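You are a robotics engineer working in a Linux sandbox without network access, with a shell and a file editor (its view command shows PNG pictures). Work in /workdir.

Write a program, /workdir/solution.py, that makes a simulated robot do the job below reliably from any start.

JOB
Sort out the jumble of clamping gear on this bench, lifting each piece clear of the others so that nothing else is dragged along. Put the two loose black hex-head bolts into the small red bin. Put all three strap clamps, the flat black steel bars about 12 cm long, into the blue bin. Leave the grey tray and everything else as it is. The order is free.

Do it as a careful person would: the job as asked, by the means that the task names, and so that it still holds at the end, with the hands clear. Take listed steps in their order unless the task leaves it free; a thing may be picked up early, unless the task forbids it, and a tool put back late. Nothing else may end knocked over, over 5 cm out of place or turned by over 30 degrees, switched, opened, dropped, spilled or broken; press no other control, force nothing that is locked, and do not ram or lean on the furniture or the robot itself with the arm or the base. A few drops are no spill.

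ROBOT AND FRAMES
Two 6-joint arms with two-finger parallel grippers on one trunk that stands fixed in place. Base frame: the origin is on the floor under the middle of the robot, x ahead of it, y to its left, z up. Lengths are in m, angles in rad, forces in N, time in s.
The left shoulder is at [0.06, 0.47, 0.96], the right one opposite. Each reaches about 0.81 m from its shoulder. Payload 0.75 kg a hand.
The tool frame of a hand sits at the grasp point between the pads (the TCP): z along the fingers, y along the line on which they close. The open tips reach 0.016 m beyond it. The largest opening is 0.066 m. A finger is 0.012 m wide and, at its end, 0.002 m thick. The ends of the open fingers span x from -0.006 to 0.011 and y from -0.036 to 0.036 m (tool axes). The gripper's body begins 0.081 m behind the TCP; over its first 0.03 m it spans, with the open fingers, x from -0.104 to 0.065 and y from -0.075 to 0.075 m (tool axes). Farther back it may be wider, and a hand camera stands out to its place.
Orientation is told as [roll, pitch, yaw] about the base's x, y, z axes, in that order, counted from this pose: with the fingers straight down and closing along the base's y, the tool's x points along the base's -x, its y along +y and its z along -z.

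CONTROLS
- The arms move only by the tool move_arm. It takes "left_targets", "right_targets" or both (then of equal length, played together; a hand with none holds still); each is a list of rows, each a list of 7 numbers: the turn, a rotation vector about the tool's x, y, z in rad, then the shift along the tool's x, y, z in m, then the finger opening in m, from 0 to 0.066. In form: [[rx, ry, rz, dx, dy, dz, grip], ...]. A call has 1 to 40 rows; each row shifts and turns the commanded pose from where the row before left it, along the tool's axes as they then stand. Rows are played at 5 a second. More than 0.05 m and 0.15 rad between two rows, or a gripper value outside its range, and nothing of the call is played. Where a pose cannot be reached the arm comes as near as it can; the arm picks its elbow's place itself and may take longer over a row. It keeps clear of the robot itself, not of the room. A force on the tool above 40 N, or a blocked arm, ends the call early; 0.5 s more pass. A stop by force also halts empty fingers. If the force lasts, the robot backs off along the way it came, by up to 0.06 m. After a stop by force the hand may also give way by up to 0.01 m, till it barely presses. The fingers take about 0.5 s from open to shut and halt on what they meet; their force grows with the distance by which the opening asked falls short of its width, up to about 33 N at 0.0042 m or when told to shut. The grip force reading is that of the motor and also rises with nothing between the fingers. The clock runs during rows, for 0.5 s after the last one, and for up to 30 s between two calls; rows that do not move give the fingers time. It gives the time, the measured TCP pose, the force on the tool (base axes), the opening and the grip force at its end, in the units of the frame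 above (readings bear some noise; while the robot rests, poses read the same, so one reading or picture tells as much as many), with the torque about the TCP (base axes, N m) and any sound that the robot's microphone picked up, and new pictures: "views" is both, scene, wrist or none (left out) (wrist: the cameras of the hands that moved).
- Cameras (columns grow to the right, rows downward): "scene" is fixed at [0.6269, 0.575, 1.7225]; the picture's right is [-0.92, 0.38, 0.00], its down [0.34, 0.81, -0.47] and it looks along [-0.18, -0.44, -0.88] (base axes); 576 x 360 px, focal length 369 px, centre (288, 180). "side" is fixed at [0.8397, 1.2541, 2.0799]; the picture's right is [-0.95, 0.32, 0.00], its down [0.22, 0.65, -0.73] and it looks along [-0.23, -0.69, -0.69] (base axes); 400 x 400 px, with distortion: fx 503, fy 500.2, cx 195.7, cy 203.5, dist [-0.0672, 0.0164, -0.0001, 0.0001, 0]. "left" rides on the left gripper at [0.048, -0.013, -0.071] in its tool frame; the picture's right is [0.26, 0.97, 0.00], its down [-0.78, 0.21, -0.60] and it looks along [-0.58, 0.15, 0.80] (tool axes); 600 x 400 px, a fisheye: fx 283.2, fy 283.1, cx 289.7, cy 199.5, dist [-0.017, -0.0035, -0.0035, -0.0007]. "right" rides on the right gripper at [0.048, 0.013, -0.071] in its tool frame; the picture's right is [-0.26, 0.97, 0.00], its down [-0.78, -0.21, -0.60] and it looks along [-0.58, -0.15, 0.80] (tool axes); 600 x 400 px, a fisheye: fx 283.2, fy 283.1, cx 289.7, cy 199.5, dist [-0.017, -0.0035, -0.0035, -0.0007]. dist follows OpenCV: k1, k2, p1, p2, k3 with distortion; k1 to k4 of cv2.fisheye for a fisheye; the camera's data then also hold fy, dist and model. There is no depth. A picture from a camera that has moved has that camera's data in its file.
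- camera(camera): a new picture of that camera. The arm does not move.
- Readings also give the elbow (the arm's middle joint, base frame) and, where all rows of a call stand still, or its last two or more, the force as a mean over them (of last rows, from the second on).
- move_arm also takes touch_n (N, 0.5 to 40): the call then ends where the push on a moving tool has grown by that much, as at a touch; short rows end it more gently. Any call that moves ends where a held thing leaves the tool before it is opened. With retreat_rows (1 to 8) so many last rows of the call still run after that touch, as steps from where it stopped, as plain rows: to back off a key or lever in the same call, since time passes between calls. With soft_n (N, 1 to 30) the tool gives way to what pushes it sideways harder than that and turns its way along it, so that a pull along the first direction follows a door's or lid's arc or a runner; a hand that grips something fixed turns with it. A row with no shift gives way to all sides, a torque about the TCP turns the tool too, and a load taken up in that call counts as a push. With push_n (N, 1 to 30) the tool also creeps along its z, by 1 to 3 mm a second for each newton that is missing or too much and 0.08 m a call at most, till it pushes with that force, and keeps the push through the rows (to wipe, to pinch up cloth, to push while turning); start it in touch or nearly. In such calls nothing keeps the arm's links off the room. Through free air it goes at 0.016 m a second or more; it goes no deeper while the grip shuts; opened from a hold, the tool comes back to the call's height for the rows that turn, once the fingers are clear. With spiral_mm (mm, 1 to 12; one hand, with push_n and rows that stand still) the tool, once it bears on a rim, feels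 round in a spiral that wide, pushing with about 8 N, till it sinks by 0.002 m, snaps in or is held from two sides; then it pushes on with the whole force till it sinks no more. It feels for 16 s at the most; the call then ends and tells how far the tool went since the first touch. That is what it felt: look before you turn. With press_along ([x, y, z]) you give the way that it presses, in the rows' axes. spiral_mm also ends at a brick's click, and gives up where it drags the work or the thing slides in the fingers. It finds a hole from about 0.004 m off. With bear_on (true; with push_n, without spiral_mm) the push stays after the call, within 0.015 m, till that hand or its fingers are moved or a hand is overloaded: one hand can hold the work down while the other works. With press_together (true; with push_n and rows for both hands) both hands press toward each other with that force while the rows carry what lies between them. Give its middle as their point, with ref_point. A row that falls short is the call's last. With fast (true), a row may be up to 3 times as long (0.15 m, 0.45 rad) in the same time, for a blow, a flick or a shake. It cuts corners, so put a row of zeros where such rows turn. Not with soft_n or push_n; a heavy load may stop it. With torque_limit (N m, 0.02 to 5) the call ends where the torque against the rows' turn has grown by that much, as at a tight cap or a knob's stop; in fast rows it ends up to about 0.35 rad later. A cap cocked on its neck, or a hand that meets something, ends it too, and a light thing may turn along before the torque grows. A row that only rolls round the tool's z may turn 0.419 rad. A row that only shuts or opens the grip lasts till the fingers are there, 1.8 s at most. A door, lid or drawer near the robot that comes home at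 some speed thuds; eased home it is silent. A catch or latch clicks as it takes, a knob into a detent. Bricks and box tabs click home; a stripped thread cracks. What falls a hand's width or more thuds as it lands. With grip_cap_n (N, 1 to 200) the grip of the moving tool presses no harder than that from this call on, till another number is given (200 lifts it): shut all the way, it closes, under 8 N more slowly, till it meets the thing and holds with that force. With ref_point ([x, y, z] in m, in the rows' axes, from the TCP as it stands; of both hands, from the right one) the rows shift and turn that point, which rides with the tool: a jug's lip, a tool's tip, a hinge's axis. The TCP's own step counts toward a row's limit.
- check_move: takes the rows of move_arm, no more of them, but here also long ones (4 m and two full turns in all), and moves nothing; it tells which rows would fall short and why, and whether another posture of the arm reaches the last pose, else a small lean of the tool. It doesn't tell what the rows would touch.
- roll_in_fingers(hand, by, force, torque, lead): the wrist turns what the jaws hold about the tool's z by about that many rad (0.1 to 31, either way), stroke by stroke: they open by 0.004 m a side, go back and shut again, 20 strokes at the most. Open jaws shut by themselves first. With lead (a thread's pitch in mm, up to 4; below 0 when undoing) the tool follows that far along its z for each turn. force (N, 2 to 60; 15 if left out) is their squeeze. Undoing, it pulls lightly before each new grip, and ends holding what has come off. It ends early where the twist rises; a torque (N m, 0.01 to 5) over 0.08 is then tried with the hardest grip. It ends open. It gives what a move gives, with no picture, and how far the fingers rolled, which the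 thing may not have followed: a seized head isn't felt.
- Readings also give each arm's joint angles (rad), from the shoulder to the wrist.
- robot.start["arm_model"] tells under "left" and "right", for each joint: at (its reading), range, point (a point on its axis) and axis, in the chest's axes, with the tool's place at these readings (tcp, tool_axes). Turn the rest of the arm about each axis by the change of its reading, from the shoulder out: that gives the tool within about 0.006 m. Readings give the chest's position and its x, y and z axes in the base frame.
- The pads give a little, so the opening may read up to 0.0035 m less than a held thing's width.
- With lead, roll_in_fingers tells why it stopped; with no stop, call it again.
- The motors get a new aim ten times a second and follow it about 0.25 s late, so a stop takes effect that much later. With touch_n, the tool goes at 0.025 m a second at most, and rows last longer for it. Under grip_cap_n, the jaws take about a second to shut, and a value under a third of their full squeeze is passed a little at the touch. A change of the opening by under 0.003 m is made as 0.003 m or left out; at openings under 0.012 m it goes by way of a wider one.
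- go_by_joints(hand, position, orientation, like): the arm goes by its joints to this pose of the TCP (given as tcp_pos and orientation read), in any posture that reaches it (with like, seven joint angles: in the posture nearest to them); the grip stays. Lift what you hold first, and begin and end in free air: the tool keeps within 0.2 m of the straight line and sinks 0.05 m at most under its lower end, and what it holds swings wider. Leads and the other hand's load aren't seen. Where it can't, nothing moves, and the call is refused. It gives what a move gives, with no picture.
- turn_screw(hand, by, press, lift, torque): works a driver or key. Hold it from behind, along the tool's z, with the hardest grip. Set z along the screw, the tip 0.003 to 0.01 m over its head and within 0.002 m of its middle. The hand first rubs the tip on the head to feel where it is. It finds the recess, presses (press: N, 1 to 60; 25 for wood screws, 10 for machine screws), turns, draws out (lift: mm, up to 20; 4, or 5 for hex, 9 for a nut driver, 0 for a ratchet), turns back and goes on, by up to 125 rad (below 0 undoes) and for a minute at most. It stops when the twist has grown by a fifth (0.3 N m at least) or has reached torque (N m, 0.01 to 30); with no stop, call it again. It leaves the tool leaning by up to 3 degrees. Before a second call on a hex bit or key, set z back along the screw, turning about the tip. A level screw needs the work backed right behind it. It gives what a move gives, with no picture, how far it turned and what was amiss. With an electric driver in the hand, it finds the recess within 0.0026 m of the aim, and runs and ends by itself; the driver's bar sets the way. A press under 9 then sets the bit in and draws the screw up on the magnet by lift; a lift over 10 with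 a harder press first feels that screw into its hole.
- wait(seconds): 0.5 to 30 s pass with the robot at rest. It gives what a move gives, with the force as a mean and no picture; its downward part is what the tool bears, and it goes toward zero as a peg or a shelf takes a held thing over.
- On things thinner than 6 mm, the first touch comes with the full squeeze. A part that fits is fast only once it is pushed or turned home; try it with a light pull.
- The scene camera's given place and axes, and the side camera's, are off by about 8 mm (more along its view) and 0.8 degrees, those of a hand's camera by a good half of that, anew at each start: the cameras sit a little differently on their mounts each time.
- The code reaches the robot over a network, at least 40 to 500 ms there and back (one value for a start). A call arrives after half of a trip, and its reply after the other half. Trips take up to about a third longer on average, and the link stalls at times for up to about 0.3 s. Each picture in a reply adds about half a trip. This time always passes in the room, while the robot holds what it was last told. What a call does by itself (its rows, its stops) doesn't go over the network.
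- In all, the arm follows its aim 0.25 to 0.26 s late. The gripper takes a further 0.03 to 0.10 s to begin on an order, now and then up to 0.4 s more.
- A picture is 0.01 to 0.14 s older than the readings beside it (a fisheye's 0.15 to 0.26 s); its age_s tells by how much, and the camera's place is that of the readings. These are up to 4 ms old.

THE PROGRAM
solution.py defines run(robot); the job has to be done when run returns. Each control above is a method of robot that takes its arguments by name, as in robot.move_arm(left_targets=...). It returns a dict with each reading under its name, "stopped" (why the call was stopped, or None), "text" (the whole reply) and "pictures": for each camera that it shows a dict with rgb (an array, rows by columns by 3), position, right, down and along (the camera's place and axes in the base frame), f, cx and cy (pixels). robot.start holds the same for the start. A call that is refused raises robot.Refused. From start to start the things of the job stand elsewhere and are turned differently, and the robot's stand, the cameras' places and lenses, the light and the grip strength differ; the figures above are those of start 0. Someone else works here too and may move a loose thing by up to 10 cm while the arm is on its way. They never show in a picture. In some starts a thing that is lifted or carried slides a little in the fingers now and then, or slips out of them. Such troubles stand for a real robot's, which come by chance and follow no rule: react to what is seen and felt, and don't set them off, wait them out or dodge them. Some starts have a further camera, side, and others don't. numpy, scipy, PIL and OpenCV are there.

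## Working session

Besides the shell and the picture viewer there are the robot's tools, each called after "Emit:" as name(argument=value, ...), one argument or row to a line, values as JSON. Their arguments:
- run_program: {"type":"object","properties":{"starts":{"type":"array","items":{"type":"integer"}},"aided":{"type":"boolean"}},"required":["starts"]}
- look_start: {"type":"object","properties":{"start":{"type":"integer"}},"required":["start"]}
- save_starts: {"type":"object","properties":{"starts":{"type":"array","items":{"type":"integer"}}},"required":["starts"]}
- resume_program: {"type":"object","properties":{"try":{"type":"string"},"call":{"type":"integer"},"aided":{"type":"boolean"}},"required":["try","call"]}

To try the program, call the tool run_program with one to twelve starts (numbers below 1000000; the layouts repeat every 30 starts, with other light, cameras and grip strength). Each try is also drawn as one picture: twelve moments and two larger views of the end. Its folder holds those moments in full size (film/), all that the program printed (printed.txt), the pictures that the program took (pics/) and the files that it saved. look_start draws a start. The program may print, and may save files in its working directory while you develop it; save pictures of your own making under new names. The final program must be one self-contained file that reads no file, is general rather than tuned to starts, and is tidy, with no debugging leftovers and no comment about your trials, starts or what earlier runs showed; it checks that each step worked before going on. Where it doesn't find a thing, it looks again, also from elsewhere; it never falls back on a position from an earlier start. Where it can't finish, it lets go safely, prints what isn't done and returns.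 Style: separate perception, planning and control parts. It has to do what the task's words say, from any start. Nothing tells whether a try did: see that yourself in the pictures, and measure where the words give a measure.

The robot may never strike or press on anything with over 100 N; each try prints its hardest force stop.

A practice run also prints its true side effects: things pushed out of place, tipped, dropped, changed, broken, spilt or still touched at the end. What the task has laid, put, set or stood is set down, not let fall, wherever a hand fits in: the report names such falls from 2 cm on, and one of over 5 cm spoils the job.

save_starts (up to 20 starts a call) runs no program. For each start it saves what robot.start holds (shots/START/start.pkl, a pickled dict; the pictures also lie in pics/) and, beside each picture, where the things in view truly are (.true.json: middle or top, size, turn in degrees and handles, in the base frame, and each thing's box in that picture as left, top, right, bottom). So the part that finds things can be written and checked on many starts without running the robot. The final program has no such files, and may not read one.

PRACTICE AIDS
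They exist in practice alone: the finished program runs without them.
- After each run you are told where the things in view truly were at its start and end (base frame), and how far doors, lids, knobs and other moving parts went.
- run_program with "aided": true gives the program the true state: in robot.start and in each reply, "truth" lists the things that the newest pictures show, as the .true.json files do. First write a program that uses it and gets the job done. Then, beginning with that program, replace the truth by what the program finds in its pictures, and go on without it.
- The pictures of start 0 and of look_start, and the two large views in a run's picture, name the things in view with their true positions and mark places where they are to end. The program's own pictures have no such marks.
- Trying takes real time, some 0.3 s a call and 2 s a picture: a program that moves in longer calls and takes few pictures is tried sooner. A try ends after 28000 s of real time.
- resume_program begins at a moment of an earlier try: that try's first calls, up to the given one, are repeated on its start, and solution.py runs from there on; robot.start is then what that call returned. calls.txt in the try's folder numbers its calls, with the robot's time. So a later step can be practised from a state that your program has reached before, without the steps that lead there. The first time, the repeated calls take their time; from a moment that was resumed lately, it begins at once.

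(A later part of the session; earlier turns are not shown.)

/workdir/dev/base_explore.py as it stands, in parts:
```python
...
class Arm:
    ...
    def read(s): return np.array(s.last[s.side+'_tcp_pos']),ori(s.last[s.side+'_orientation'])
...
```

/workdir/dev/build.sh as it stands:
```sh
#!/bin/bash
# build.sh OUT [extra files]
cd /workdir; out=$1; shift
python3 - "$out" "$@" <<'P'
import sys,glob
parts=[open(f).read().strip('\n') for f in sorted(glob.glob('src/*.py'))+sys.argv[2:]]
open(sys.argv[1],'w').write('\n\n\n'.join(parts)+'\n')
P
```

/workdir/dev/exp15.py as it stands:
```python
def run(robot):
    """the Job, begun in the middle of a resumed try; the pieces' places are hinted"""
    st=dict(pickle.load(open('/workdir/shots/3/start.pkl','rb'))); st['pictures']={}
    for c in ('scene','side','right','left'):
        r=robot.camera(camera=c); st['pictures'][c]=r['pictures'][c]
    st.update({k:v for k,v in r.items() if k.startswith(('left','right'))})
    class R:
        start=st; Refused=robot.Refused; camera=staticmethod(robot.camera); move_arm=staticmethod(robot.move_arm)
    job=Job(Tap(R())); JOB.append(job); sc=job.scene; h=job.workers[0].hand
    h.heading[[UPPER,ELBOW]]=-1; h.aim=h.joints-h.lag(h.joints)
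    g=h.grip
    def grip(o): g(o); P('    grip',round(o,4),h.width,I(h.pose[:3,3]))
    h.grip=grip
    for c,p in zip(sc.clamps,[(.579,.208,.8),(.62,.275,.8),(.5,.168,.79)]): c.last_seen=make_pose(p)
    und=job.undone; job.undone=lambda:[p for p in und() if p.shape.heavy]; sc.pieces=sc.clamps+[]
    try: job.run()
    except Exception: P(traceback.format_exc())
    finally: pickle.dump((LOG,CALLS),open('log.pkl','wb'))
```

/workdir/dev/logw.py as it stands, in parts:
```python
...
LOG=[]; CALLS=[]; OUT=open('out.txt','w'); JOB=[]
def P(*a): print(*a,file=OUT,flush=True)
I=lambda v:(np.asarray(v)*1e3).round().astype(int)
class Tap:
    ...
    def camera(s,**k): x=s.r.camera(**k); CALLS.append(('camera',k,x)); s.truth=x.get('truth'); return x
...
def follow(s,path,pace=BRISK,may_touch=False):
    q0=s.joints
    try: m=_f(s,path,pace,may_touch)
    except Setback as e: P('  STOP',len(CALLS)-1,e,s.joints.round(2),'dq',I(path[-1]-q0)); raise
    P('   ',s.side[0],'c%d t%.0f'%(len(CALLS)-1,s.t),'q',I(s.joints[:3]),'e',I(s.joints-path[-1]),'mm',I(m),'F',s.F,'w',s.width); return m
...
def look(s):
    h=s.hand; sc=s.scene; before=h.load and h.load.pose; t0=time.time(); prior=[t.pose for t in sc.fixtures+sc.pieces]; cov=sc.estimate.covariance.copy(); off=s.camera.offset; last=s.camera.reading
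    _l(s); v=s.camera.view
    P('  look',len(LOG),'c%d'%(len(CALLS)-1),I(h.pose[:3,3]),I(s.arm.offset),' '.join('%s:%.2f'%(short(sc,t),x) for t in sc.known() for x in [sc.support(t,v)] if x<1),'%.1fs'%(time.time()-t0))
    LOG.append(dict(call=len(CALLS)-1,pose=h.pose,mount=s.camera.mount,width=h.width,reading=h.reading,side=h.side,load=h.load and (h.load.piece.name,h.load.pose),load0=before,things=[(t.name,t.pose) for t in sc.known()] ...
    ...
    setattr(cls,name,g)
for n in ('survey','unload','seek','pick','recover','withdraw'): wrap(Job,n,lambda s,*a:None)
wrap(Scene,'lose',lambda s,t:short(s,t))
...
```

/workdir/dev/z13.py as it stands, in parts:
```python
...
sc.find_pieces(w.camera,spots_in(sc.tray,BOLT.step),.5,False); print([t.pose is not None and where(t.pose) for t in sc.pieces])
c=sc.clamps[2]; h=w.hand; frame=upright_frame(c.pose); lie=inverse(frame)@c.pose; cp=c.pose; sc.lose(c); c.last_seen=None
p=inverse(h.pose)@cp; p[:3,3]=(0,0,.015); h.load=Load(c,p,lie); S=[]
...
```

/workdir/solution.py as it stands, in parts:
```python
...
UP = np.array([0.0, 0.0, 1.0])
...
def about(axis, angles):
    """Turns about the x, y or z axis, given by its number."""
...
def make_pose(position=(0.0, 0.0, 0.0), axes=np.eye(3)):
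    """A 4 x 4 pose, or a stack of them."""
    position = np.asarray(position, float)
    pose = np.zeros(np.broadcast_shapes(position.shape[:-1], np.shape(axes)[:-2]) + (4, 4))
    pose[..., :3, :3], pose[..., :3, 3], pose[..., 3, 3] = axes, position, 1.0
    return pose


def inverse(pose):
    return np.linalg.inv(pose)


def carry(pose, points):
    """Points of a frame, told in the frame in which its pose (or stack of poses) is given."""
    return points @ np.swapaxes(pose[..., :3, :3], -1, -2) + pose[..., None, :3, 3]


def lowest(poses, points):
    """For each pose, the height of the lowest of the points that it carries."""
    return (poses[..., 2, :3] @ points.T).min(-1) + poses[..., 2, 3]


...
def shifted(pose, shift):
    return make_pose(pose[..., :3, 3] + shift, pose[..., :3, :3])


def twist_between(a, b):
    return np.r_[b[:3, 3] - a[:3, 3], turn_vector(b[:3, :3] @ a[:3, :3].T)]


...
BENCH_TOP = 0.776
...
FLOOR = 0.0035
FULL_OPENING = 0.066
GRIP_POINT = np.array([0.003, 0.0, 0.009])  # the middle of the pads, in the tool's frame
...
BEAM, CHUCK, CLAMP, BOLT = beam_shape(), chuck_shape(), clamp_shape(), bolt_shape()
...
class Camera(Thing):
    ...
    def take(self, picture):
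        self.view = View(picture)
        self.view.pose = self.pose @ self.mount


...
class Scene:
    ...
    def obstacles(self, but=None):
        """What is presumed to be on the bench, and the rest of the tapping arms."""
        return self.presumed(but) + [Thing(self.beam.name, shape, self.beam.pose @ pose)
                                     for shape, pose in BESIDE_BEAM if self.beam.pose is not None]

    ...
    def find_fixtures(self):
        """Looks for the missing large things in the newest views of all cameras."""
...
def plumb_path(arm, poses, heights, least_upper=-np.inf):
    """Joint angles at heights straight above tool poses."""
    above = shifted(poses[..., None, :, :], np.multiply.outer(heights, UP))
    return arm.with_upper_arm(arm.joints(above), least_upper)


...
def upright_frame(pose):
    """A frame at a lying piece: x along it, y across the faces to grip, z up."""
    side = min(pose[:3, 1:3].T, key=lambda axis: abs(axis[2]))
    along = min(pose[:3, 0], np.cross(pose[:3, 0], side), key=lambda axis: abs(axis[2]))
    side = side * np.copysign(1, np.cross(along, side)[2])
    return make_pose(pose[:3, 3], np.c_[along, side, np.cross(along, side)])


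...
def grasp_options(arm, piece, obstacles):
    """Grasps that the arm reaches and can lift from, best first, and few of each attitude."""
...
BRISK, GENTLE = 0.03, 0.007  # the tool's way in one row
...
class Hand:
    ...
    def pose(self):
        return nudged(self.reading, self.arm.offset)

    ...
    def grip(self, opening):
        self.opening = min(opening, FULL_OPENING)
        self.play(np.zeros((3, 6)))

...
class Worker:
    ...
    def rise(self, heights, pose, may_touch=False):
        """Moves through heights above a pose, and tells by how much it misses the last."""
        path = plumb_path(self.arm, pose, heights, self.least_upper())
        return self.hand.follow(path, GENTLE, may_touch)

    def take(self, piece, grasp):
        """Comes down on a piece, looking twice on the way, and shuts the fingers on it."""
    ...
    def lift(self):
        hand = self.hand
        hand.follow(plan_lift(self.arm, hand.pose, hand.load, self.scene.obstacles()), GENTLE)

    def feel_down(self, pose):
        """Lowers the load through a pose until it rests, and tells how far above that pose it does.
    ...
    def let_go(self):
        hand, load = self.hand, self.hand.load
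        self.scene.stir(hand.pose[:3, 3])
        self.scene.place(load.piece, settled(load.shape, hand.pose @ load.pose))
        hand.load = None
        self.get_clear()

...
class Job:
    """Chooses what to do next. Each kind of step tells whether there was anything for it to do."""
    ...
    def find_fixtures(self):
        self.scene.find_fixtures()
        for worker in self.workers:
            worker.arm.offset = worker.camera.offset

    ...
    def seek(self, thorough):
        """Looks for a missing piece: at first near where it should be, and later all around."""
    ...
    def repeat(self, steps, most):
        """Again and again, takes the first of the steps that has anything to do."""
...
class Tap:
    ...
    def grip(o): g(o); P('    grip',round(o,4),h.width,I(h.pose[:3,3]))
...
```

Emit:
resume_program(
  try="066_start303",
  call=79,
)

```text
start 303: the program ran to its end; ended at 322 s after 8 calls; force stops 0; side effects: report tray was pushed out of place; bin first was pushed out of place; bin first is still touched; strap was dropped, not set down; report tray was to be left alone; strap clamp was let fall 14 cm into its place; picture: runs/068_start303/film.png
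truly, at the start (base frame, m): long hex bolt middle [0.375, -0.085, 0.791], turned -120.0 degrees; reject bin middle [0.382, -0.399, 0.806], turned 134.0 degrees; long hex bolt middle [0.438, -0.08, 0.791], turned -70.0 degrees; strap clamp middle [0.424, 0.097, 0.799], turned 180.0 degrees; parts bin middle [0.609, 0.264, 0.812], turned -34.0 degrees; strap clamp middle [0.375, 0.024, 0.799], turned -90.0 degrees; strap clamp middle [0.438, 0.024, 0.799], turned -90.0 degrees; first bench front tapping arm lower bar middle [0.293, 0.0, 1.335], turned to -0.0 degrees (shut 9.0, open -56.0); first bench front tapping arm elbow middle [0.509, -0.105, 1.24], turned to -0.0 degrees (shut -64.0, open 236.0); first bench front tapping arm gas spring rod middle [0.454, -0.016, 1.283], turned to -0.0 degrees (shut -80.0, open 80.0); report tray middle [0.405, -0.01, 0.793], turned -90.0 degrees; first bench front tapping arm housing middle [0.657, 0.145, 1.095], turned to 0.0 degrees (shut -110.0, open 110.0); first bench front tapping arm gas spring middle [0.363, 0.029, 1.385], slid to -0.0 (shut -0.12, open 0.12); empty tap holder middle [0.395, 0.39, 0.813], turned 180.0 degrees; first bench front tapping arm upper bar middle [0.297, -0.001, 1.431], turned to -0.0 degrees (shut -61.0, open 14.0); shop rag middle [0.617, -0.001, 0.787], its own corners [[0.665, 0.032, 0.777], [0.585, -0.011, 0.777], [0.52, -0.04, 0.777], [0.692, -0.05, 0.777]], 49% lying open
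truly, at the end (base frame, m): long hex bolt middle [0.352, -0.129, 0.791], turned -115.0 degrees; reject bin middle [0.382, -0.399, 0.806], turned 134.0 degrees; long hex bolt middle [0.413, -0.118, 0.791], turned -65.0 degrees; strap clamp middle [0.486, 0.165, 0.799], turned -54.0 degrees; parts bin middle [0.512, 0.219, 0.812], turned -34.0 degrees; strap clamp middle [0.438, 0.12, 0.786], turned -41.0 degrees; strap clamp middle [0.526, 0.232, 0.799], turned -53.0 degrees; report tray middle [0.374, -0.053, 0.793], turned -85.0 degrees; setting block middle [0.625, -0.34, 0.802], turned -132.0 degrees; empty tap holder middle [0.395, 0.39, 0.813], turned 180.0 degrees; shop rag middle [0.617, -0.001, 0.787], its own corners [[0.665, 0.032, 0.777], [0.585, -0.011, 0.777], [0.52, -0.04, 0.777], [0.692, -0.05, 0.777]], 49% lying open; first bench rear tapping arm housing middle [0.624, -0.573, 1.095], turned to 1.1 degrees (shut -110.0, open 110.0); shop rag middle [0.617, -0.209, 0.789], its own corners [[0.656, -0.14, 0.787], [0.57, -0.193, 0.777], [0.645, -0.281, 0.777], [0.561, -0.198, 0.777]], 40% lying open; first bench rear tapping arm power switch middle [0.719, -0.451, 1.19], turned to 0.0 degrees (shut 0.0, open 90.0); adjustable wrench middle [0.737, -0.177, 0.784], turned -140.0 degrees; first bench front tapping arm housing middle [0.657, 0.145, 1.095], turned to 0.0 degrees (shut -110.0, open 110.0)
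truly, parts that move: first bench front tapping arm lower bar turns from 9 (shut) to -56 (open) degrees: -0 at the start, -0 to -0 on the way, -0 at the end; first bench front tapping arm elbow turns from -64 (shut) to 236 (open) degrees: -0 at the start, -0 to -0 on the way, -0 at the end; first bench front tapping arm gas spring rod turns from -80 (shut) to 80 (open) degrees: -0 at the start, -0 to -0 on the way, -0 at the end; first bench front tapping arm housing turns from -110 (shut) to 110 (open) degrees: 0 at the start, 0 to 0 on the way, 0 at the end; first bench front tapping arm gas spring slides from -120 (shut) to 120 (open) mm: -0 at the start, -0 to -0 on the way, -0 at the end; first bench front tapping arm upper bar turns from -61 (shut) to 14 (open) degrees: -0 at the start, -0 to -0 on the way, -0 at the end; first bench rear tapping arm housing turns from -110 (shut) to 110 (open) degrees: 0 at the start, 0 to 1.1 on the way, 1.1 at the end; first bench rear tapping arm power switch turns from 0 (shut) to 90 (open) degrees: 0 at the start, 0 to 0 on the way, 0 at the end
ted keyword argument 'thorough'
TypeError: <lambda>() got an unexpected keyword argument 'thorough'
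TypeError: <lambda>() got an unexpected keyword argument 'thorough'
TypeError: <lambda>() got an unexpected keyword argument 'thorough'
TypeError: <lambda>() got an unexpected keyword argument 'thorough'
TypeError: <lambda>() got an unexpected keyword argument 'thorough'
TypeError: <lambda>() got an unexpected keyword argument 'thorough'
TypeError: <lambda>() got an unexpected keyword argument 'thorough'
TypeError: <lambda>() got an unexpected keyword argument 'thorough'
TypeError: <lambda>() got an unexpected keyword argument 'thorough'
TypeError: <lambda>() got an unexpected keyword argument 'thorough'
TypeError: <lambda>() got an unexpected keyword argument 'thorough'
TypeError: <lambda>() got an unexpected keyword argument 'thorough'
TypeError: <lambda>() got an unexpected keyword argument 'thorough'
TypeError: <lambda>() got an unexpected keyword argument 'thorough'
TypeError: <lambda>() got an unexpected keyword argument 'thorough'
TypeError: <lambda>() got an unexpected keyword argument 'thorough'
TypeError: <lambda>() got an unexpected keyword argument 'thorough'
TypeError: <lambda>() got an unexpected keyword argument 'thorough'
TypeError: <lambda>() got an unexpected keyword argument 'thorough'
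TypeError: <lambda>() got an unexpected keyword argument 'thorough'
TypeError: <lambda>() got an unexpected keyword argument 'thorough'
TypeError: <lambda>() got an unexpected keyword argument 'thorough'
TypeError: <lambda>() got an unexpected keyword argument 'thorough'
TypeError: <lambda>() got an unexpected keyword argument 'thorough'
TypeError: <lambda>() got an unexpected keyword argument 'thorough'
TypeError: <lambda>() got an unexpected keyword argument 'thorough'
TypeError: <lambda>() got an unexpected keyword argument 'thorough'
TypeError: <lambda>() got an unexpected keyword argument 'thorough'
TypeError: <lambda>() got an unexpected keyword argument 'thorough'
TypeError: <lambda>() got an unexpected keyword argument 'thorough'
TypeError: <lambda>() got an unexpected keyword argument 'thorough'
TypeError: <lambda>() got an unexpected keyword argument 'thorough'
Setback: stopped in row 12 (right hand): the arm was blocked (hand on something outside); the commanded pose is now the measured one
Not done: a strap clamp is not seen in the blue bin.
Not done: a strap clamp is not seen in the blue bin.
Not done: a strap clamp is not seen in the blue bin.
```

```bash
cd /workdir && ls runs/068_start303; grep -v "^$" runs/068_start303/out.txt | cut -c1-200 | uniq -c | head -20; cat runs/068_start303/calls.txt | tail -9; python3 - <<'E'
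import pickle,numpy as np
L,C=pickle.load(open('/workdir/runs/068_start303/log.pkl','rb'))
for k,a,r in C:
    print(k,[ (s,np.round(r[s+'_tcp_pos'],3).tolist(),np.round(r[s+'_joint angles'],2).tolist()) for s in ('left','right') if s+'_tcp_pos' in r], r.get('stopped'))
E
```

```text
calls.txt
film
film.png
log.pkl
out.txt
pics
printed.txt
solution.py
      1 FIXTURES ['[ 497 -147  776] -119', '[411 -15 776] 89', '[613 256 776] 55', '[ 387 -403  776] 43'] 20s
      1   STOP 1 stopped in row 12 (right hand): the arm was blocked (hand on something outside); the commanded pose is now the measured one [-0.12  0.73  1.17 -0.04  1.34 -0.12] dq [-772 -141  538    3 -410 
      1 SETBACK stopped in row 12 (right hand): the arm was blocked (hand on something outside); the commanded pose is now the measured one
      1     r c3 t319 q [ 156  415 1506] e [  6  -5   6 -13  -1   5] mm [-1  0  0] F 8 w 0.0661
      1     l c4 t322 q [-779  677 1604] e [ -629   257   104    11  -584 -2861] mm [ -71 -264 -129] F 21 w 0.0661
79 276.4 s camera
80 276.6 s camera
81 276.7 s camera
82 276.8 s camera
83 276.9 s camera
84 300.2 s move_arm
85 312.1 s move_arm
86 318.7 s move_arm
87 322.1 s move_arm
start [('left', [0.367, 0.202, 1.034], [0.72, 0.17, 0.0, 1.44, 0.0, 1.54, 0.72]), ('right', [0.338, -0.104, 1.034], [0.92, 0.37, 0.0, 1.16, -0.0, 1.63, 0.92])] None
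move [('left', [0.578, 0.211, 0.912], [0.45, 0.79, 0.0, 0.85, 0.04, 1.38, 2.67]), ('right', [0.524, -0.534, 0.892], [-0.12, 0.54, 0.0, 1.36, -0.04, 1.34, -0.12])] stopped in row 12 (right hand): the arm was blocked (hand on something outside); the commanded pose is now the measured one
move [('left', [0.578, 0.212, 0.912], [0.45, 0.79, 0.0, 0.85, 0.05, 1.38, 2.67]), ('right', [0.371, -0.324, 0.893], [0.37, 0.46, 0.0, 1.61, 0.12, 1.64, 0.43])] None
move [('left', [0.578, 0.212, 0.912], [0.45, 0.79, 0.0, 0.85, 0.05, 1.38, 2.67]), ('right', [0.461, -0.41, 0.937], [0.16, 0.22, 0.0, 1.7, -0.01, 1.22, 0.16])] None
move [('left', [0.391, 0.146, 0.808], [0.78, 0.48, 0.0, 1.8, -0.01, 0.64, 3.01]), ('right', [0.462, -0.41, 0.939], [0.16, 0.22, 0.0, 1.7, -0.02, 1.22, 0.16])] None
```

```bash
cd /workdir && sed -i "s/wrap(Job,n,lambda s,\*a:None)/wrap(Job,n,lambda s,*a,**k:None)/" dev/logw.py && python3 - <<'E'
f='/workdir/dev/exp15.py'; s=open(f).read()
s=s.replace("    st.update({k:v for k,v in r.items()","    r=robot.wait(seconds=.5); assert 'left_tcp_pos' in r and 'right_tcp_pos' in r\n    st.update({k:v for k,v in r.items()")
s=s.replace("; sc.pieces=sc.clamps+[]","; job.searches.update({b:9 for b in sc.bolts}); job.workers[1].parked=True")
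open(f,'w').write(s)
E
dev/build.sh solution.py dev/logw.py dev/exp15.py
```

```text
(no output)
```

Emit:
resume_program(
  try="066_start303",
  call=79,
)

```text
start 303: the program ran to its end; ended at 635 s after 69 calls; force stops 0; side effects: none; picture: runs/069_start303/film.png
truly, at the start (base frame, m): long hex bolt middle [0.375, -0.085, 0.791], turned -120.0 degrees; reject bin middle [0.382, -0.399, 0.806], turned 134.0 degrees; long hex bolt middle [0.438, -0.08, 0.791], turned -70.0 degrees; strap clamp middle [0.424, 0.097, 0.799], turned 180.0 degrees; parts bin middle [0.609, 0.264, 0.812], turned -34.0 degrees; strap clamp middle [0.375, 0.024, 0.799], turned -90.0 degrees; strap clamp middle [0.438, 0.024, 0.799], turned -90.0 degrees; first bench front tapping arm lower bar middle [0.293, 0.0, 1.335], turned to -0.0 degrees (shut 9.0, open -56.0); first bench front tapping arm elbow middle [0.509, -0.105, 1.24], turned to -0.0 degrees (shut -64.0, open 236.0); first bench front tapping arm gas spring rod middle [0.454, -0.016, 1.283], turned to -0.0 degrees (shut -80.0, open 80.0); report tray middle [0.405, -0.01, 0.793], turned -90.0 degrees; first bench front tapping arm housing middle [0.657, 0.145, 1.095], turned to 0.0 degrees (shut -110.0, open 110.0); first bench front tapping arm gas spring middle [0.363, 0.029, 1.385], slid to -0.0 (shut -0.12, open 0.12); empty tap holder middle [0.395, 0.39, 0.813], turned 180.0 degrees; first bench front tapping arm upper bar middle [0.297, -0.001, 1.431], turned to -0.0 degrees (shut -61.0, open 14.0); shop rag middle [0.617, -0.001, 0.787], its own corners [[0.665, 0.032, 0.777], [0.585, -0.011, 0.777], [0.52, -0.04, 0.777], [0.692, -0.05, 0.777]], 49% lying open
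truly, at the end (base frame, m): long hex bolt middle [0.375, -0.086, 0.791], turned -120.0 degrees; reject bin middle [0.382, -0.399, 0.806], turned 134.0 degrees; long hex bolt middle [0.438, -0.081, 0.791], turned -70.0 degrees; strap clamp middle [0.587, 0.227, 0.799], turned -63.0 degrees; parts bin middle [0.623, 0.277, 0.812], turned -43.0 degrees; strap clamp middle [0.673, 0.32, 0.799], turned 146.0 degrees; strap clamp middle [0.63, 0.28, 0.799], turned -57.0 degrees; empty tap holder middle [0.395, 0.39, 0.813], turned 180.0 degrees; setting block middle [0.625, -0.34, 0.802], turned -132.0 degrees; first bench rear tapping arm housing middle [0.62, -0.57, 1.095], turned to 0.0 degrees (shut -110.0, open 110.0); shop rag middle [0.617, -0.209, 0.789], its own corners [[0.656, -0.14, 0.787], [0.57, -0.193, 0.777], [0.645, -0.281, 0.777], [0.561, -0.198, 0.777]], 40% lying open; first bench front tapping arm housing middle [0.657, 0.145, 1.095], turned to 0.0 degrees (shut -110.0, open 110.0); first bench rear tapping arm power switch middle [0.717, -0.45, 1.19], turned to 0.0 degrees (shut 0.0, open 90.0); adjustable wrench middle [0.737, -0.177, 0.784], turned -140.0 degrees; first bench front tapping arm power switch middle [0.733, 0.28, 1.19], turned to 0.0 degrees (shut 0.0, open 90.0); report tray middle [0.405, -0.011, 0.793], turned -90.0 degrees
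truly, parts that move: first bench front tapping arm lower bar turns from 9 (shut) to -56 (open) degrees: -0 at the start, -0 to -0 on the way, -0 at the end; first bench front tapping arm elbow turns from -64 (shut) to 236 (open) degrees: -0 at the start, -0 to -0 on the way, -0 at the end; first bench front tapping arm gas spring rod turns from -80 (shut) to 80 (open) degrees: -0 at the start, -0 to -0 on the way, -0 at the end; first bench front tapping arm housing turns from -110 (shut) to 110 (open) degrees: 0 at the start, 0 to 0 on the way, 0 at the end; first bench front tapping arm gas spring slides from -120 (shut) to 120 (open) mm: -0 at the start, -0 to -0 on the way, -0 at the end; first bench front tapping arm upper bar turns from -61 (shut) to 14 (open) degrees: -0 at the start, -0 to -0 on the way, -0 at the end; first bench rear tapping arm housing turns from -110 (shut) to 110 (open) degrees: 0 at the start, 0 to 0 on the way, 0 at the end; first bench front tapping arm power switch turns from 0 (shut) to 90 (open) degrees: 0 at the start, 0 to 0 on the way, 0 at the end
Setback: the strap clamp slipped out
```

```bash
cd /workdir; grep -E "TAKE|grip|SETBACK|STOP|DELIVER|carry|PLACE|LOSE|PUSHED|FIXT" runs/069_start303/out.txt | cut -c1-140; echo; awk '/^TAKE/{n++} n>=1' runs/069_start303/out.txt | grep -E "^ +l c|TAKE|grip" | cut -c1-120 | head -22
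```

```text
FIXTURES ['[ 492 -141  776] -119', '[406  -8 776] 89', '[609 262 776] 55', '[ 381 -395  776] 43'] 19s
PLACE s2 [622 272 796] 126
PLACE s1 [582 205 796] 124
PUSHED tray [ 0 -3] 0.75 -> 0.83
PLACE s0 [498 167 788] 124 z[0. 1. 0.]
TAKE s0 [498 167 788] 124 z[0. 1. 0.] cost 10.1 [46 17  0] lean [-0.11 -0.24]
LOSE s0
    grip 0.0 0.0429 [505 155 800]
DELIVER blue bin
      carry 0.0 10.4 to [648 302 804] 124 z[-0.2   0.97  0.16]
  STOP 21 the strap clamp slipped out [-0.38  1.07  0.56  0.38  1.42 -2.72] dq [ 297    0 -160  181 -135  199]
SETBACK the strap clamp slipped out
    grip 0.011 0.011 [634 318 906]
PUSHED blue bin [ 9 11] 0.51 -> 0.82
LOSE s2
PLACE s2 [630 278 796] 125
PUSHED blue bin [-1 -1] 0.64 -> 0.75
PLACE s0 [669 338 840] -131 z[-0.7  -0.05  0.71]
TAKE s0 [668 338 840] -132 z[-0.7  -0.05  0.71] cost 1.8 [44 21  0] lean [0.77 0.12]
LOSE s0
    grip 0.0 0.0201 [657 329 847]
DELIVER blue bin
      carry 0.0 9.6 to [668 318 804] 127
      carry 0.0 4.3 to [666 319 797] 147
      carry 0.0 4.6 to [667 319 797] 147
PLACE s0 [670 319 796] 146
    grip 0.0308 0.0308 [671 319 816]
    grip 0.066 0.0657 [664 320 898]

TAKE s0 [498 167 788] 124 z[0. 1. 0.] cost 10.1 [46 17  0] lean [-0.11 -0.24]
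    l c13 t395 q [-688  967  758] e [  2  -3 -10   2   9  -1] mm [2 0 5] F 5 w 0.0657
    l c15 t399 q [-694 1018  880] e [  1   3  10   2 -12  -3] mm [ 0  1 -5] F 8 w 0.046
    l c17 t401 q [-695 1070  888] e [ 0  0 -4  3  8  3] mm [0 1 1] F 12 w 0.0456
    grip 0.0 0.0429 [505 155 800]
    l c19 t405 q [-702 1069  710] e [ 0 -2 -5 -7  3  0] mm [ 0 -1  2] F 22 w 0.0399
    grip 0.011 0.011 [634 318 906]
    l c23 t426 q [-326  625 1275] e [  0 -11   7   0  -2   5] mm [-1  1  3] F 16 w 0.0654
    l c25 t432 q [-681  460 1515] e [ -1  -6  10  12  -7 -11] mm [0 1 1] F 19 w 0.0654
    l c27 t441 q [   6  492 1481] e [  2   1  -9 -17   9  14] mm [ 2 -2  3] F 14 w 0.0654
    l c29 t464 q [-193  818  930] e [ 3 -1  0 -2  0 -1] mm [0 1 0] F 19 w 0.0654
    l c31 t481 q [-247  657 1217] e [ 0 -5  8  2  3 -2] mm [-2  1  0] F 6 w 0.0654
    l c33 t486 q [ -70  781 1013] e [  1   4 -10  -3   7   1] mm [1 0 1] F 22 w 0.0654
    l c35 t497 q [  66  398 1633] e [  4   1   1 -14   3   9] mm [0 0 0] F 18 w 0.0654
    l c37 t532 q [-531  429 1562] e [ -4  -5   1  17  -3 -17] mm [1 0 3] F 11 w 0.0654
TAKE s0 [668 338 840] -132 z[-0.7  -0.05  0.71] cost 1.8 [44 21  0] lean [0.77 0.12]
    l c40 t571 q [-447  980  990] e [  0   2  -8   5 -11  -1] mm [ 4 -2  3] F 5 w 0.0654
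    l c42 t574 q [-442  904  992] e [-1  4  1  0 -1  4] mm [ 0 -1 -3] F 18 w 0.0445
    l c44 t579 q [-442 1027 1054] e [-1  0  5  6  2 -9] mm [-1  1 -1] F 7 w 0.0445
    grip 0.0 0.0201 [657 329 847]
    l c46 t583 q [-441 1029  846] e [ 1  3 10 -2 -5 -1] mm [-2  1 -6] F 16 w 0.0198
    l c49 t601 q [-194 1031  627] e [ 0  2 -4 -5  2  3] mm [ 0 -1  0] F 18 w 0.0198
```

```bash
cd /workdir && ls -d runs/061*; for d in runs/061_start20 runs/061_start5; do echo $d; awk '/GO ON/{f=1} f' $d/out.txt | grep -E "GO ON|look|TAKE|SETBACK|PLACE" | cut -c1-130 | head -9; grep -c slipped $d/out.txt; done; sed -n '/GO ON/,$p' runs/061_start20/out.txt | head -4 | cut -c1-120; grep -B3 "GO ON" runs/061_start20/out.txt | cut -c1-120
```

```text
runs/061_start20
runs/061_start29
runs/061_start5
runs/061_start20
=== GO ON
  look 30 c123 [396  18 918] [ -1   5   2 -47  25  29] tray:0.89 red :0.84 1.5s
  look 31 c125 [410 119 943] [  2   4   5 -41  11  43] tray:0.88 1.5s
PLACE s0 [453 -29 788] 49 z[-0. -1. -0.]
TAKE s0 [453 -29 788] 49 z[-0. -1. -0.] cost 6.8 [50 17  0] lean [ 0.31 -0.24]
  look 32 c128 [463 -12 878] [  1   5   5 -42  24  35] tray:0.88 s0:0.94 1.7s
  look 33 c130 [468 -14 834] [  2   4   5 -41  25  38] tray:0.87 s0:0.92 1.6s
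  look 34 c134 [467 -13 844] [  1   4   5 -40  26  37] tray:0.90 1.4s
  look 35 c136 [703 175 901] [  1   4   5 -40  26  37]  1.9s
0
runs/061_start5
=== GO ON
  look 32 c131 [242  49 927] [  0  -5  -1  28 -54 -72] tray:0.94 red :0.73 2.6s
  look 33 c133 [323  92 926] [ -1  -3  -4  37 -48 -72] tray:0.84 red :0.74 1.9s
PLACE s0 [289  16 788] 46 z[ 0. -1. -0.]
TAKE s0 [289  16 788] 46 z[ 0. -1. -0.] cost 2.3 [56 17  0] lean [0. 0.]
  look 34 c137 [287  17 884] [ -2  -4   2  27  21 -53] tray:0.83 s0:0.87 2.1s
  look 35 c139 [288  13 825] [ -1  -4   1  28  21 -56] tray:0.83 s0:0.88 1.6s
  look 36 c143 [286  15 847] [ -1  -4   1  28  21 -56] tray:0.81 1.7s
  look 37 c145 [268  41 884] [  0  -5   1  15  18 -55] tray:0.78 2.5s
0
=== GO ON
FACE [459 -13 776]
    l c122 t310 q [-1003   878   850] e [ 2  3 -3  9  1 -7] mm [ 3  1 -1] F 28 w 0.0659
  look 30 c123 [396  18 918] [ -1   5   2 -47  25  29] tray:0.89 red :0.84 1.5s
    l c118 t297 q [-1038  1040   745] e [  1  -1 -12   1   8   1] mm [2 0 4] F 9 w 0.0196
    l c119 t300 q [-1038  1036  1004] e [  1  -5 -11  -8   6  11] mm [ 1 -2  6] F 4 w 0.0196
    l c121 t303 q [-1040  1049   747] e [-1  8 -9  4  6 -1] mm [ 0  0 -2] F 11 w 0.0596
=== GO ON
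```

```bash
cd /workdir && cat > dev/exp16.py <<'E'
def run(robot):
    """hold tests on a flat clamp: take, lift, swing, put back"""
    global holds_on
    st=dict(pickle.load(open('/workdir/shots/5/start.pkl','rb'))); st['pictures']={}
    for c in ('scene','side','right','left'):
        try: st['pictures'][c]=robot.camera(camera=c)['pictures'][c]
        except robot.Refused: pass
    r=robot.wait(seconds=.5); st.update({k:v for k,v in r.items() if k.startswith(('left','right'))})
    class R:
        start=st; Refused=robot.Refused; camera=staticmethod(robot.camera); move_arm=staticmethod(robot.move_arm)
    job=Job(Tap(R())); JOB.append(job); sc=job.scene
    w=job.active=min(job.workers,key=lambda w:abs(w.hand.pose[1,3])); h=w.hand
    for o in job.workers: o.parked=o is not w
    c=sc.clamps[0]; c.last_seen=make_pose((.289,.016,.79)); job.searches.update({b:9 for b in sc.pieces if b is not c})
    HO=holds_on; job.find_fixtures()
    try:
        for roll,station in ((.24,-.015),(-.24,-.015),(0,-.015),(.24,0),(-.24,0),(.24,.015),(-.24,.015),(0,0),(0,.015)):
            job.searches[c]=0; job.repeat([job.recover,job.survey,lambda:job.seek(False)],5)
            if c.pose is None: P('RES lost'); break
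            def holds_on(shape,lie):
                cost,d,shut,held=HO(shape,lie); g=carry(shut,GRIP_POINT[None])[:,0]
                k=(np.abs(g[:,0]-station*np.sign(lie[0,0]))<.002)&(np.abs(np.arcsin(shut[:,2,1]*(shut[:,:3,1]@lie[:3,2]>0)-shut[:,2,1]*(shut[:,:3,1]@lie[:3,2]<0))-roll)<.03)
                return cost[k],d[k],shut[k],held[k]
            g=next(grasp_options(w.arm,c,sc.obstacles(c)),None); tag='RES roll %.2f st %d'%(roll,1e3*station)
            if g is None or g.cost>20: P(tag,'no grasp',g and g.cost); continue
            def D(): w.look(); d=twist_between(g.load.pose,h.load.pose); return '%.1f %s %s'%(1e3*h.width,I(d[:3]),d[3:].round(2))
            try:
                w.take(c,g); tag+=' shut %.1f'%(1e3*h.width); w.lift(); tag+=' | '+D()
                w.rise([.04],h.pose); q=h.joints
                h.follow([q+(.3,0,0,0,-.45,0),q+(0,0,-.05,0,0,.8),q]); tag+=' | '+D()
                p=make_pose((*(sc.tray.pose[:2,3]),0),about(2,.8))@upright_frame(make_pose((0,0,0),h.load.lie[:3,:3]))@h.load.lie
                yaw=np.arctan2(*(h.pose@h.load.pose@inverse(h.load.lie))[1::-1,0])
                p=make_pose((*(sc.tray.pose[:2,3]+(-.01,.01)),0),about(2,yaw))@h.load.lie
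                p=shifted(p,(BENCH_TOP+FLOOR-lowest(p,CLAMP.corners))*UP)@inverse(h.load.pose)
                way=plumb_path(w.arm,p,np.linspace(.09,.01,4)); w.way_out=way[::-1]; h.follow(way,GENTLE); w.feel_down(p); w.let_go(); h.grip(FULL_OPENING); w.look()
                P(tag,'OK')
            except Setback as e: P(tag,'FAIL',e); job.set_back=True
    except Exception: P(traceback.format_exc())
    finally: pickle.dump((LOG,CALLS),open('log.pkl','wb'))
E
ls shots/5/start.pkl; dev/build.sh solution.py dev/logw.py dev/exp16.py; sed -n 130,135p runs/061_start5/calls.txt
```

```text
shots/5/start.pkl
130 512.0 s move_arm
131 512.1 s camera
132 518.5 s move_arm
133 518.5 s camera
134 554.0 s move_arm
135 562.9 s move_arm
```

Emit:
resume_program(
  try="061_start5",
  call=133,
)

```text
start 5: the program ran to its end; ended at 716 s after 23 calls; force stops 0; side effects: none; picture: runs/070_start5/film.png
truly, at the start (base frame, m): long hex bolt middle [0.275, -0.035, 0.791], turned -120.0 degrees; reject bin middle [0.348, -0.196, 0.806], turned 114.0 degrees; long hex bolt middle [0.338, -0.03, 0.791], turned -70.0 degrees; strap clamp middle [0.324, 0.147, 0.799], turned 180.0 degrees; parts bin middle [0.598, 0.275, 0.812], turned -86.0 degrees; strap clamp middle [0.275, 0.074, 0.799], turned -90.0 degrees; strap clamp middle [0.338, 0.074, 0.799], turned -90.0 degrees; first bench rear tapping arm housing middle [0.52, -0.52, 1.095], turned to 0.0 degrees (shut -110.0, open 110.0); first bench front tapping arm housing middle [0.557, 0.195, 1.095], turned to 0.0 degrees (shut -110.0, open 110.0); first bench rear tapping arm gas spring rod middle [0.279, -0.655, 1.285], turned to -0.0 degrees (shut -80.0, open 80.0); first bench front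 tapping arm gas spring rod middle [0.354, 0.034, 1.283], turned to -0.0 degrees (shut -80.0, open 80.0); empty tap holder middle [0.295, 0.44, 0.813], turned 180.0 degrees; first bench front tapping arm power switch middle [0.633, 0.33, 1.19], turned to 0.0 degrees (shut 0.0, open 90.0); first bench rear tapping arm power switch middle [0.618, -0.399, 1.19], turned to 0.0 degrees (shut 0.0, open 90.0); report tray middle [0.305, 0.04, 0.793], turned -90.0 degrees; first bench front tapping arm lower bar middle [0.193, 0.05, 1.335], turned to -0.0 degrees (shut 9.0, open -56.0)
truly, at the end (base frame, m): long hex bolt middle [0.327, -0.203, 0.792], turned 135.0 degrees; reject bin middle [0.345, -0.196, 0.806], turned 115.0 degrees; long hex bolt middle [0.371, -0.192, 0.792], turned -49.0 degrees; strap clamp middle [0.29, 0.021, 0.789], turned -134.0 degrees; parts bin middle [0.598, 0.275, 0.812], turned -85.0 degrees; strap clamp middle [0.626, 0.27, 0.799], turned -61.0 degrees; strap clamp middle [0.576, 0.269, 0.799], turned -63.0 degrees; report tray middle [0.305, 0.035, 0.793], turned -90.0 degrees; setting block middle [0.525, -0.29, 0.802], turned -132.0 degrees; shop rag middle [0.517, -0.159, 0.789], its own corners [[0.556, -0.09, 0.787], [0.47, -0.142, 0.777], [0.545, -0.23, 0.777], [0.461, -0.147, 0.777]], 40% lying open; shop rag middle [0.517, 0.049, 0.787], its own corners [[0.565, 0.082, 0.777], [0.485, 0.039, 0.777], [0.42, 0.01, 0.777], [0.592, 0.0, 0.777]], 49% lying open; first bench rear tapping arm housing middle [0.52, -0.52, 1.095], turned to 0.0 degrees (shut -110.0, open 110.0); adjustable wrench middle [0.637, -0.127, 0.784], turned -140.0 degrees; first bench front tapping arm housing middle [0.557, 0.195, 1.095], turned to 0.0 degrees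 (shut -110.0, open 110.0); first bench rear tapping arm power switch middle [0.618, -0.399, 1.19], turned to 0.0 degrees (shut 0.0, open 90.0); first bench front tapping arm elbow middle [0.409, -0.055, 1.24], turned to -0.0 degrees (shut -64.0, open 236.0)
truly, parts that move: first bench rear tapping arm housing turns from -110 (shut) to 110 (open) degrees: 0 at the start, 0 to 0 on the way, 0 at the end; first bench front tapping arm housing turns from -110 (shut) to 110 (open) degrees: 0 at the start, 0 to 0 on the way, 0 at the end; first bench rear tapping arm gas spring rod turns from -80 (shut) to 80 (open) degrees: -0 at the start, -0 to -0 on the way, -0 at the end; first bench front tapping arm gas spring rod turns from -80 (shut) to 80 (open) degrees: -0 at the start, -0 to -0 on the way, -0 at the end; first bench front tapping arm power switch turns from 0 (shut) to 90 (open) degrees: 0 at the start, 0 to 0 on the way, 0 at the end; first bench rear tapping arm power switch turns from 0 (shut) to 90 (open) degrees: 0 at the start, 0 to 0 on the way, 0 at the end; first bench front tapping arm lower bar turns from 9 (shut) to -56 (open) degrees: -0 at the start, -0 to -0 on the way, -0 at the end; first bench right drawer slides from 0 (shut) to 380 (open) mm: 0 at the start, 0 to 0 on the way, 0 at the end
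```

```bash
cd /workdir; grep -v "^ *l c\|^ *r c" runs/070_start5/out.txt | cut -c1-150 | head -24
```

```text
FIXTURES ['[390 -92 776] -119', '[304  37 776] 89', '[595 276 776] 4', '[ 338 -198  776] 25'] 18s
FACE [305  28 776]
PUSHED tray [-5  0] 0.71 -> 0.94
PUSHED red bin [0 2] 0.71 -> 0.77
  look 0 c2 [239  43 934] [ -2  -2  -1  26 -54 -77] tray:0.95 red :0.77 2.1s
FACE [305  28 776]
  look 1 c4 [321  95 918] [ -4   0  -4  32 -48 -77] tray:0.86 red :0.70 2.0s
      cand 2 0.87 [286  19 788] 46 z[ 0. -1. -0.]; 0.79 [286  18 788] 47 z[ 0. -1.  0.]; 0.67 [289  22 789] -133 z[-0.  1. -0.]; 0.61 [289  23 788] -1
      cand 2 0.36 [270 -16 790] 42; 0.34 [330  47 790] -129; 0.34 [264 -23 790] 43; 0.33 [323  38 790] -130
PLACE s2 [286  19 788] 46 z[ 0. -1. -0.]
      cand 2 0.44 [225  99 796] -91; 0.40 [228  99 796] -87; 0.39 [274 145 796] -3; 0.36 [275 143 796] -6
      cand 2 0.32 [225 135 790] -88; 0.28 [226 109 790] 93; 0.28 [225 127 790] -89; 0.27 [225 120 790] 88
FACE [305  28 776]
  look 2 c6 [289  93 926] [ -3  -1  -3  32 -49 -77] tray:0.94 red :0.83 s2:0.92 1.4s
      cand 3 0.34 [276 149 793] 0; 0.30 [224 101 793] -93
      cand 3 
      cand 3 0.29 [280 148 811] 178
      cand 3 0.40 [223 135 801] -100 z[-0.31  0.02  0.95]
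      cand 3 0.32 [276 149 802] 0 z[0.14 0.04 0.99]; 0.27 [275 145 801] 4; 0.25 [275 147 808] 5 z[0.22 0.01 0.98]; 0.24 [275 145 807] -3 z[ 0.25 -0.05
      cand 3 0.32 [225 124 796] 98 z[ 0.26 -0.06  0.96]; 0.23 [223 136 801] -96 z[0.13 0.09 0.99]
      cand 3 0.36 [230 139 809] 5 z[-0.38  0.92  0.06]; 0.35 [245 142 819] 0 z[-0.47  0.89 -0.02]; 0.34 [247 150 823] -6 z[-0.34  0.94  0.04]; 0.33 [2
      cand 3 0.34 [224 135 800] -92 z[-0.48  0.07  0.88]
      cand 3 0.35 [254 148 824] -178 z[ 0.44 -0.09  0.9 ]; 0.31 [223  99 819] -94 z[0.43 0.02 0.9 ]; 0.25 [275 147 817] -3 z[0.38 0.03 0.92]
      cand 3 0.35 [223 126 794] 94 z[0.35 0.09 0.93]
```

```bash
cd /workdir && python3 - <<'E'
f='/workdir/dev/exp16.py'; s=open(f).read()
s=s.replace("c=sc.clamps[0];","c=sc.clamps[2];")
open(f,'w').write(s)
E
sed -n 322,342p src/50_scene.py; dev/build.sh solution.py dev/logw.py dev/exp16.py
```

```text
    def find_pieces(self, camera, spots, least, tilting):
        """Looks for the missing pieces in the recent views, taking the clearest first.

        Once the newest view belies what has been found, the older ones no longer count.
        """
        views = self.recent[::-1]
        for slant in SLANTS if tilting else SLANTS[:1]:
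            for _ in self.pieces:
                missing = {piece.shape: piece for piece in self.pieces if piece.pose is None}
                found = [(0, None, None)]
                for shape, piece in missing.items():
                    search = Search(views, shape, spots.mean(0), self.known())
                    found += [(*entry, piece) for entry in search.candidates(spots, tilting, slant)]
                score, pose, piece = max(found, key=lambda entry: entry[0])
                if score < least:
                    break
                self.place(piece, pose)
                self.trace(piece, camera)
                if piece.pose is None:
                    views = [camera.view]
```

Emit:
resume_program(
  try="061_start5",
  call=133,
)

```text
start 5: the program ran to its end; ended at 702 s after 46 calls; force stops 1, the hardest at 40 N; side effects: strap shown was dropped, not set down; strap clamp was let fall 8 cm into its place; picture: runs/071_start5/film.png
truly, at the start (base frame, m): long hex bolt middle [0.275, -0.035, 0.791], turned -120.0 degrees; reject bin middle [0.348, -0.196, 0.806], turned 114.0 degrees; long hex bolt middle [0.338, -0.03, 0.791], turned -70.0 degrees; strap clamp middle [0.324, 0.147, 0.799], turned 180.0 degrees; parts bin middle [0.598, 0.275, 0.812], turned -86.0 degrees; strap clamp middle [0.275, 0.074, 0.799], turned -90.0 degrees; strap clamp middle [0.338, 0.074, 0.799], turned -90.0 degrees; first bench rear tapping arm housing middle [0.52, -0.52, 1.095], turned to 0.0 degrees (shut -110.0, open 110.0); first bench front tapping arm housing middle [0.557, 0.195, 1.095], turned to 0.0 degrees (shut -110.0, open 110.0); first bench rear tapping arm gas spring rod middle [0.279, -0.655, 1.285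], turned to -0.0 degrees (shut -80.0, open 80.0); first bench front tapping arm gas spring rod middle [0.354, 0.034, 1.283], turned to -0.0 degrees (shut -80.0, open 80.0); empty tap holder middle [0.295, 0.44, 0.813], turned 180.0 degrees; first bench front tapping arm power switch middle [0.633, 0.33, 1.19], turned to 0.0 degrees (shut 0.0, open 90.0); first bench rear tapping arm power switch middle [0.618, -0.399, 1.19], turned to 0.0 degrees (shut 0.0, open 90.0); report tray middle [0.305, 0.04, 0.793], turned -90.0 degrees; first bench front tapping arm lower bar middle [0.193, 0.05, 1.335], turned to -0.0 degrees (shut 9.0, open -56.0)
truly, at the end (base frame, m): long hex bolt middle [0.327, -0.203, 0.792], turned 135.0 degrees; reject bin middle [0.345, -0.196, 0.806], turned 115.0 degrees; long hex bolt middle [0.371, -0.192, 0.792], turned -49.0 degrees; strap clamp middle [0.298, 0.008, 0.789], turned -60.0 degrees; parts bin middle [0.598, 0.275, 0.812], turned -85.0 degrees; strap clamp middle [0.626, 0.27, 0.799], turned -61.0 degrees; strap clamp middle [0.576, 0.269, 0.799], turned -63.0 degrees; report tray middle [0.309, 0.033, 0.793], turned -90.0 degrees; shop rag middle [0.517, 0.049, 0.787], its own corners [[0.565, 0.082, 0.777], [0.485, 0.039, 0.777], [0.42, 0.01, 0.777], [0.592, 0.0, 0.777]], 49% lying open; shop rag middle [0.517, -0.159, 0.789], its own corners [[0.556, -0.09, 0.787], [0.47, -0.142, 0.777], [0.545, -0.23, 0.777], [0.461, -0.147, 0.777]], 40% lying open; adjustable wrench middle [0.637, -0.127, 0.784], turned -140.0 degrees; setting block middle [0.525, -0.29, 0.802], turned -132.0 degrees; first bench front tapping arm elbow middle [0.438, -0.07, 1.24], turned to -0.3 degrees (shut -64.0, open 236.0); first bench front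 tapping arm gas spring rod middle [0.378, 0.016, 1.283], turned to -0.0 degrees (shut -80.0, open 80.0); first bench front tapping arm housing middle [0.571, 0.188, 1.095], turned to 3.4 degrees (shut -110.0, open 110.0); first bench front tapping arm lower bar middle [0.217, 0.023, 1.335], turned to -0.0 degrees (shut 9.0, open -56.0)
truly, parts that move: first bench rear tapping arm housing turns from -110 (shut) to 110 (open) degrees: 0 at the start, 0 to 0 on the way, 0 at the end; first bench front tapping arm housing turns from -110 (shut) to 110 (open) degrees: 0 at the start, 0 to 3.4 on the way, 3.4 at the end; first bench rear tapping arm gas spring rod turns from -80 (shut) to 80 (open) degrees: -0 at the start, -0 to -0 on the way, -0 at the end; first bench front tapping arm gas spring rod turns from -80 (shut) to 80 (open) degrees: -0 at the start, -0 to -0 on the way, -0 at the end; first bench front tapping arm power switch turns from 0 (shut) to 90 (open) degrees: 0 at the start, 0 to 0 on the way, 0 at the end; first bench rear tapping arm power switch turns from 0 (shut) to 90 (open) degrees: 0 at the start, 0 to 0 on the way, 0 at the end; first bench front tapping arm lower bar turns from 9 (shut) to -56 (open) degrees: -0 at the start, -0 to -0 on the way, -0 at the end; first bench front tapping arm elbow turns from -64 (shut) to 236 (open) degrees: -0 at the start, -0.3 to -0 on the way, -0.3 at the end
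```

```bash
cd /workdir; grep -E "^RES|STOP|Trace|Error|TAKE" runs/071_start5/out.txt | cut -c1-200 | head -30
```

```text
TAKE s2 [289  17 788] 46 z[ 0. -1. -0.] cost 4.6 [50 17  0] lean [ 0.21 -0.24]
  STOP 15 stopped in row 6 (left hand): the arm was blocked; the commanded pose is now the measured one [-1.04  1.19  0.3   0.05  1.73  1.18] dq [0 0 0 0 0 0]
RES roll 0.24 st -15 shut 42.5 | 39.6 [-4  0 13] [ 0.   -0.44 -0.01] FAIL stopped in row 6 (left hand): the arm was blocked; the commanded pose is now the measured one
TAKE s2 [296  11 788] 120 z[0. 1. 0.] cost 7.2 [50 17  0] lean [-0.31 -0.24]
RES roll -0.24 st -15 FAIL the fingers did not get down beside the strap clamp
TAKE s2 [296  11 788] 120 z[0. 1. 0.] cost 3.7 [46 17  0] lean [-0.11  0.  ]
RES roll 0.00 st -15 FAIL the fingers did not get down beside the strap clamp
TAKE s2 [294  10 788] 120 z[0. 1. 0.] cost 3.0 [50 17  0] lean [ 0.31 -0.24]
  STOP 36 out of reach [-1.07  0.92  1.06 -0.04  1.04 -0.11] dq [-126 -260  267  384 -121 2857]
RES roll 0.24 st 0 FAIL out of reach
TAKE s2 [294  10 788] 120 z[0. 1. 0.] cost 6.1 [50 17  0] lean [-0.31 -0.24]
  STOP 37 out of reach [-1.07  0.92  1.06 -0.04  1.04 -0.11] dq [  73 -258  383 -363 -312  291]
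RES roll -0.24 st 0 FAIL out of reach
TAKE s2 [294  10 788] 120 z[0. 1. 0.] cost 4.0 [50 17  0] lean [ 0.31 -0.24]
  STOP 38 out of reach [-1.06  0.92  1.05 -0.04  1.04 -0.11] dq [-132 -317  403  384 -214 2845]
RES roll 0.24 st 15 FAIL out of reach
TAKE s2 [294  10 788] 120 z[0. 1. 0.] cost 7.1 [50 17  0] lean [-0.31 -0.24]
  STOP 39 out of reach [-1.06  0.92  1.05 -0.03  1.04 -0.11] dq [  73 -337  436 -351 -285  274]
RES roll -0.24 st 15 FAIL out of reach
TAKE s2 [294  10 788] 120 z[0. 1. 0.] cost 2.4 [56 17  0] lean [0. 0.]
  STOP 40 out of reach [-1.06  0.92  1.05 -0.03  1.04 -0.11] dq [-11 -53 -23 -16 198  14]
RES roll 0.00 st 0 FAIL out of reach
TAKE s2 [294  10 788] 120 z[0. 1. 0.] cost 3.3 [56 17  0] lean [0. 0.]
  STOP 41 out of reach [-1.06  0.92  1.05 -0.03  1.04 -0.11] dq [ -12 -105   72  -17  155   15]
RES roll 0.00 st 15 FAIL out of reach
```

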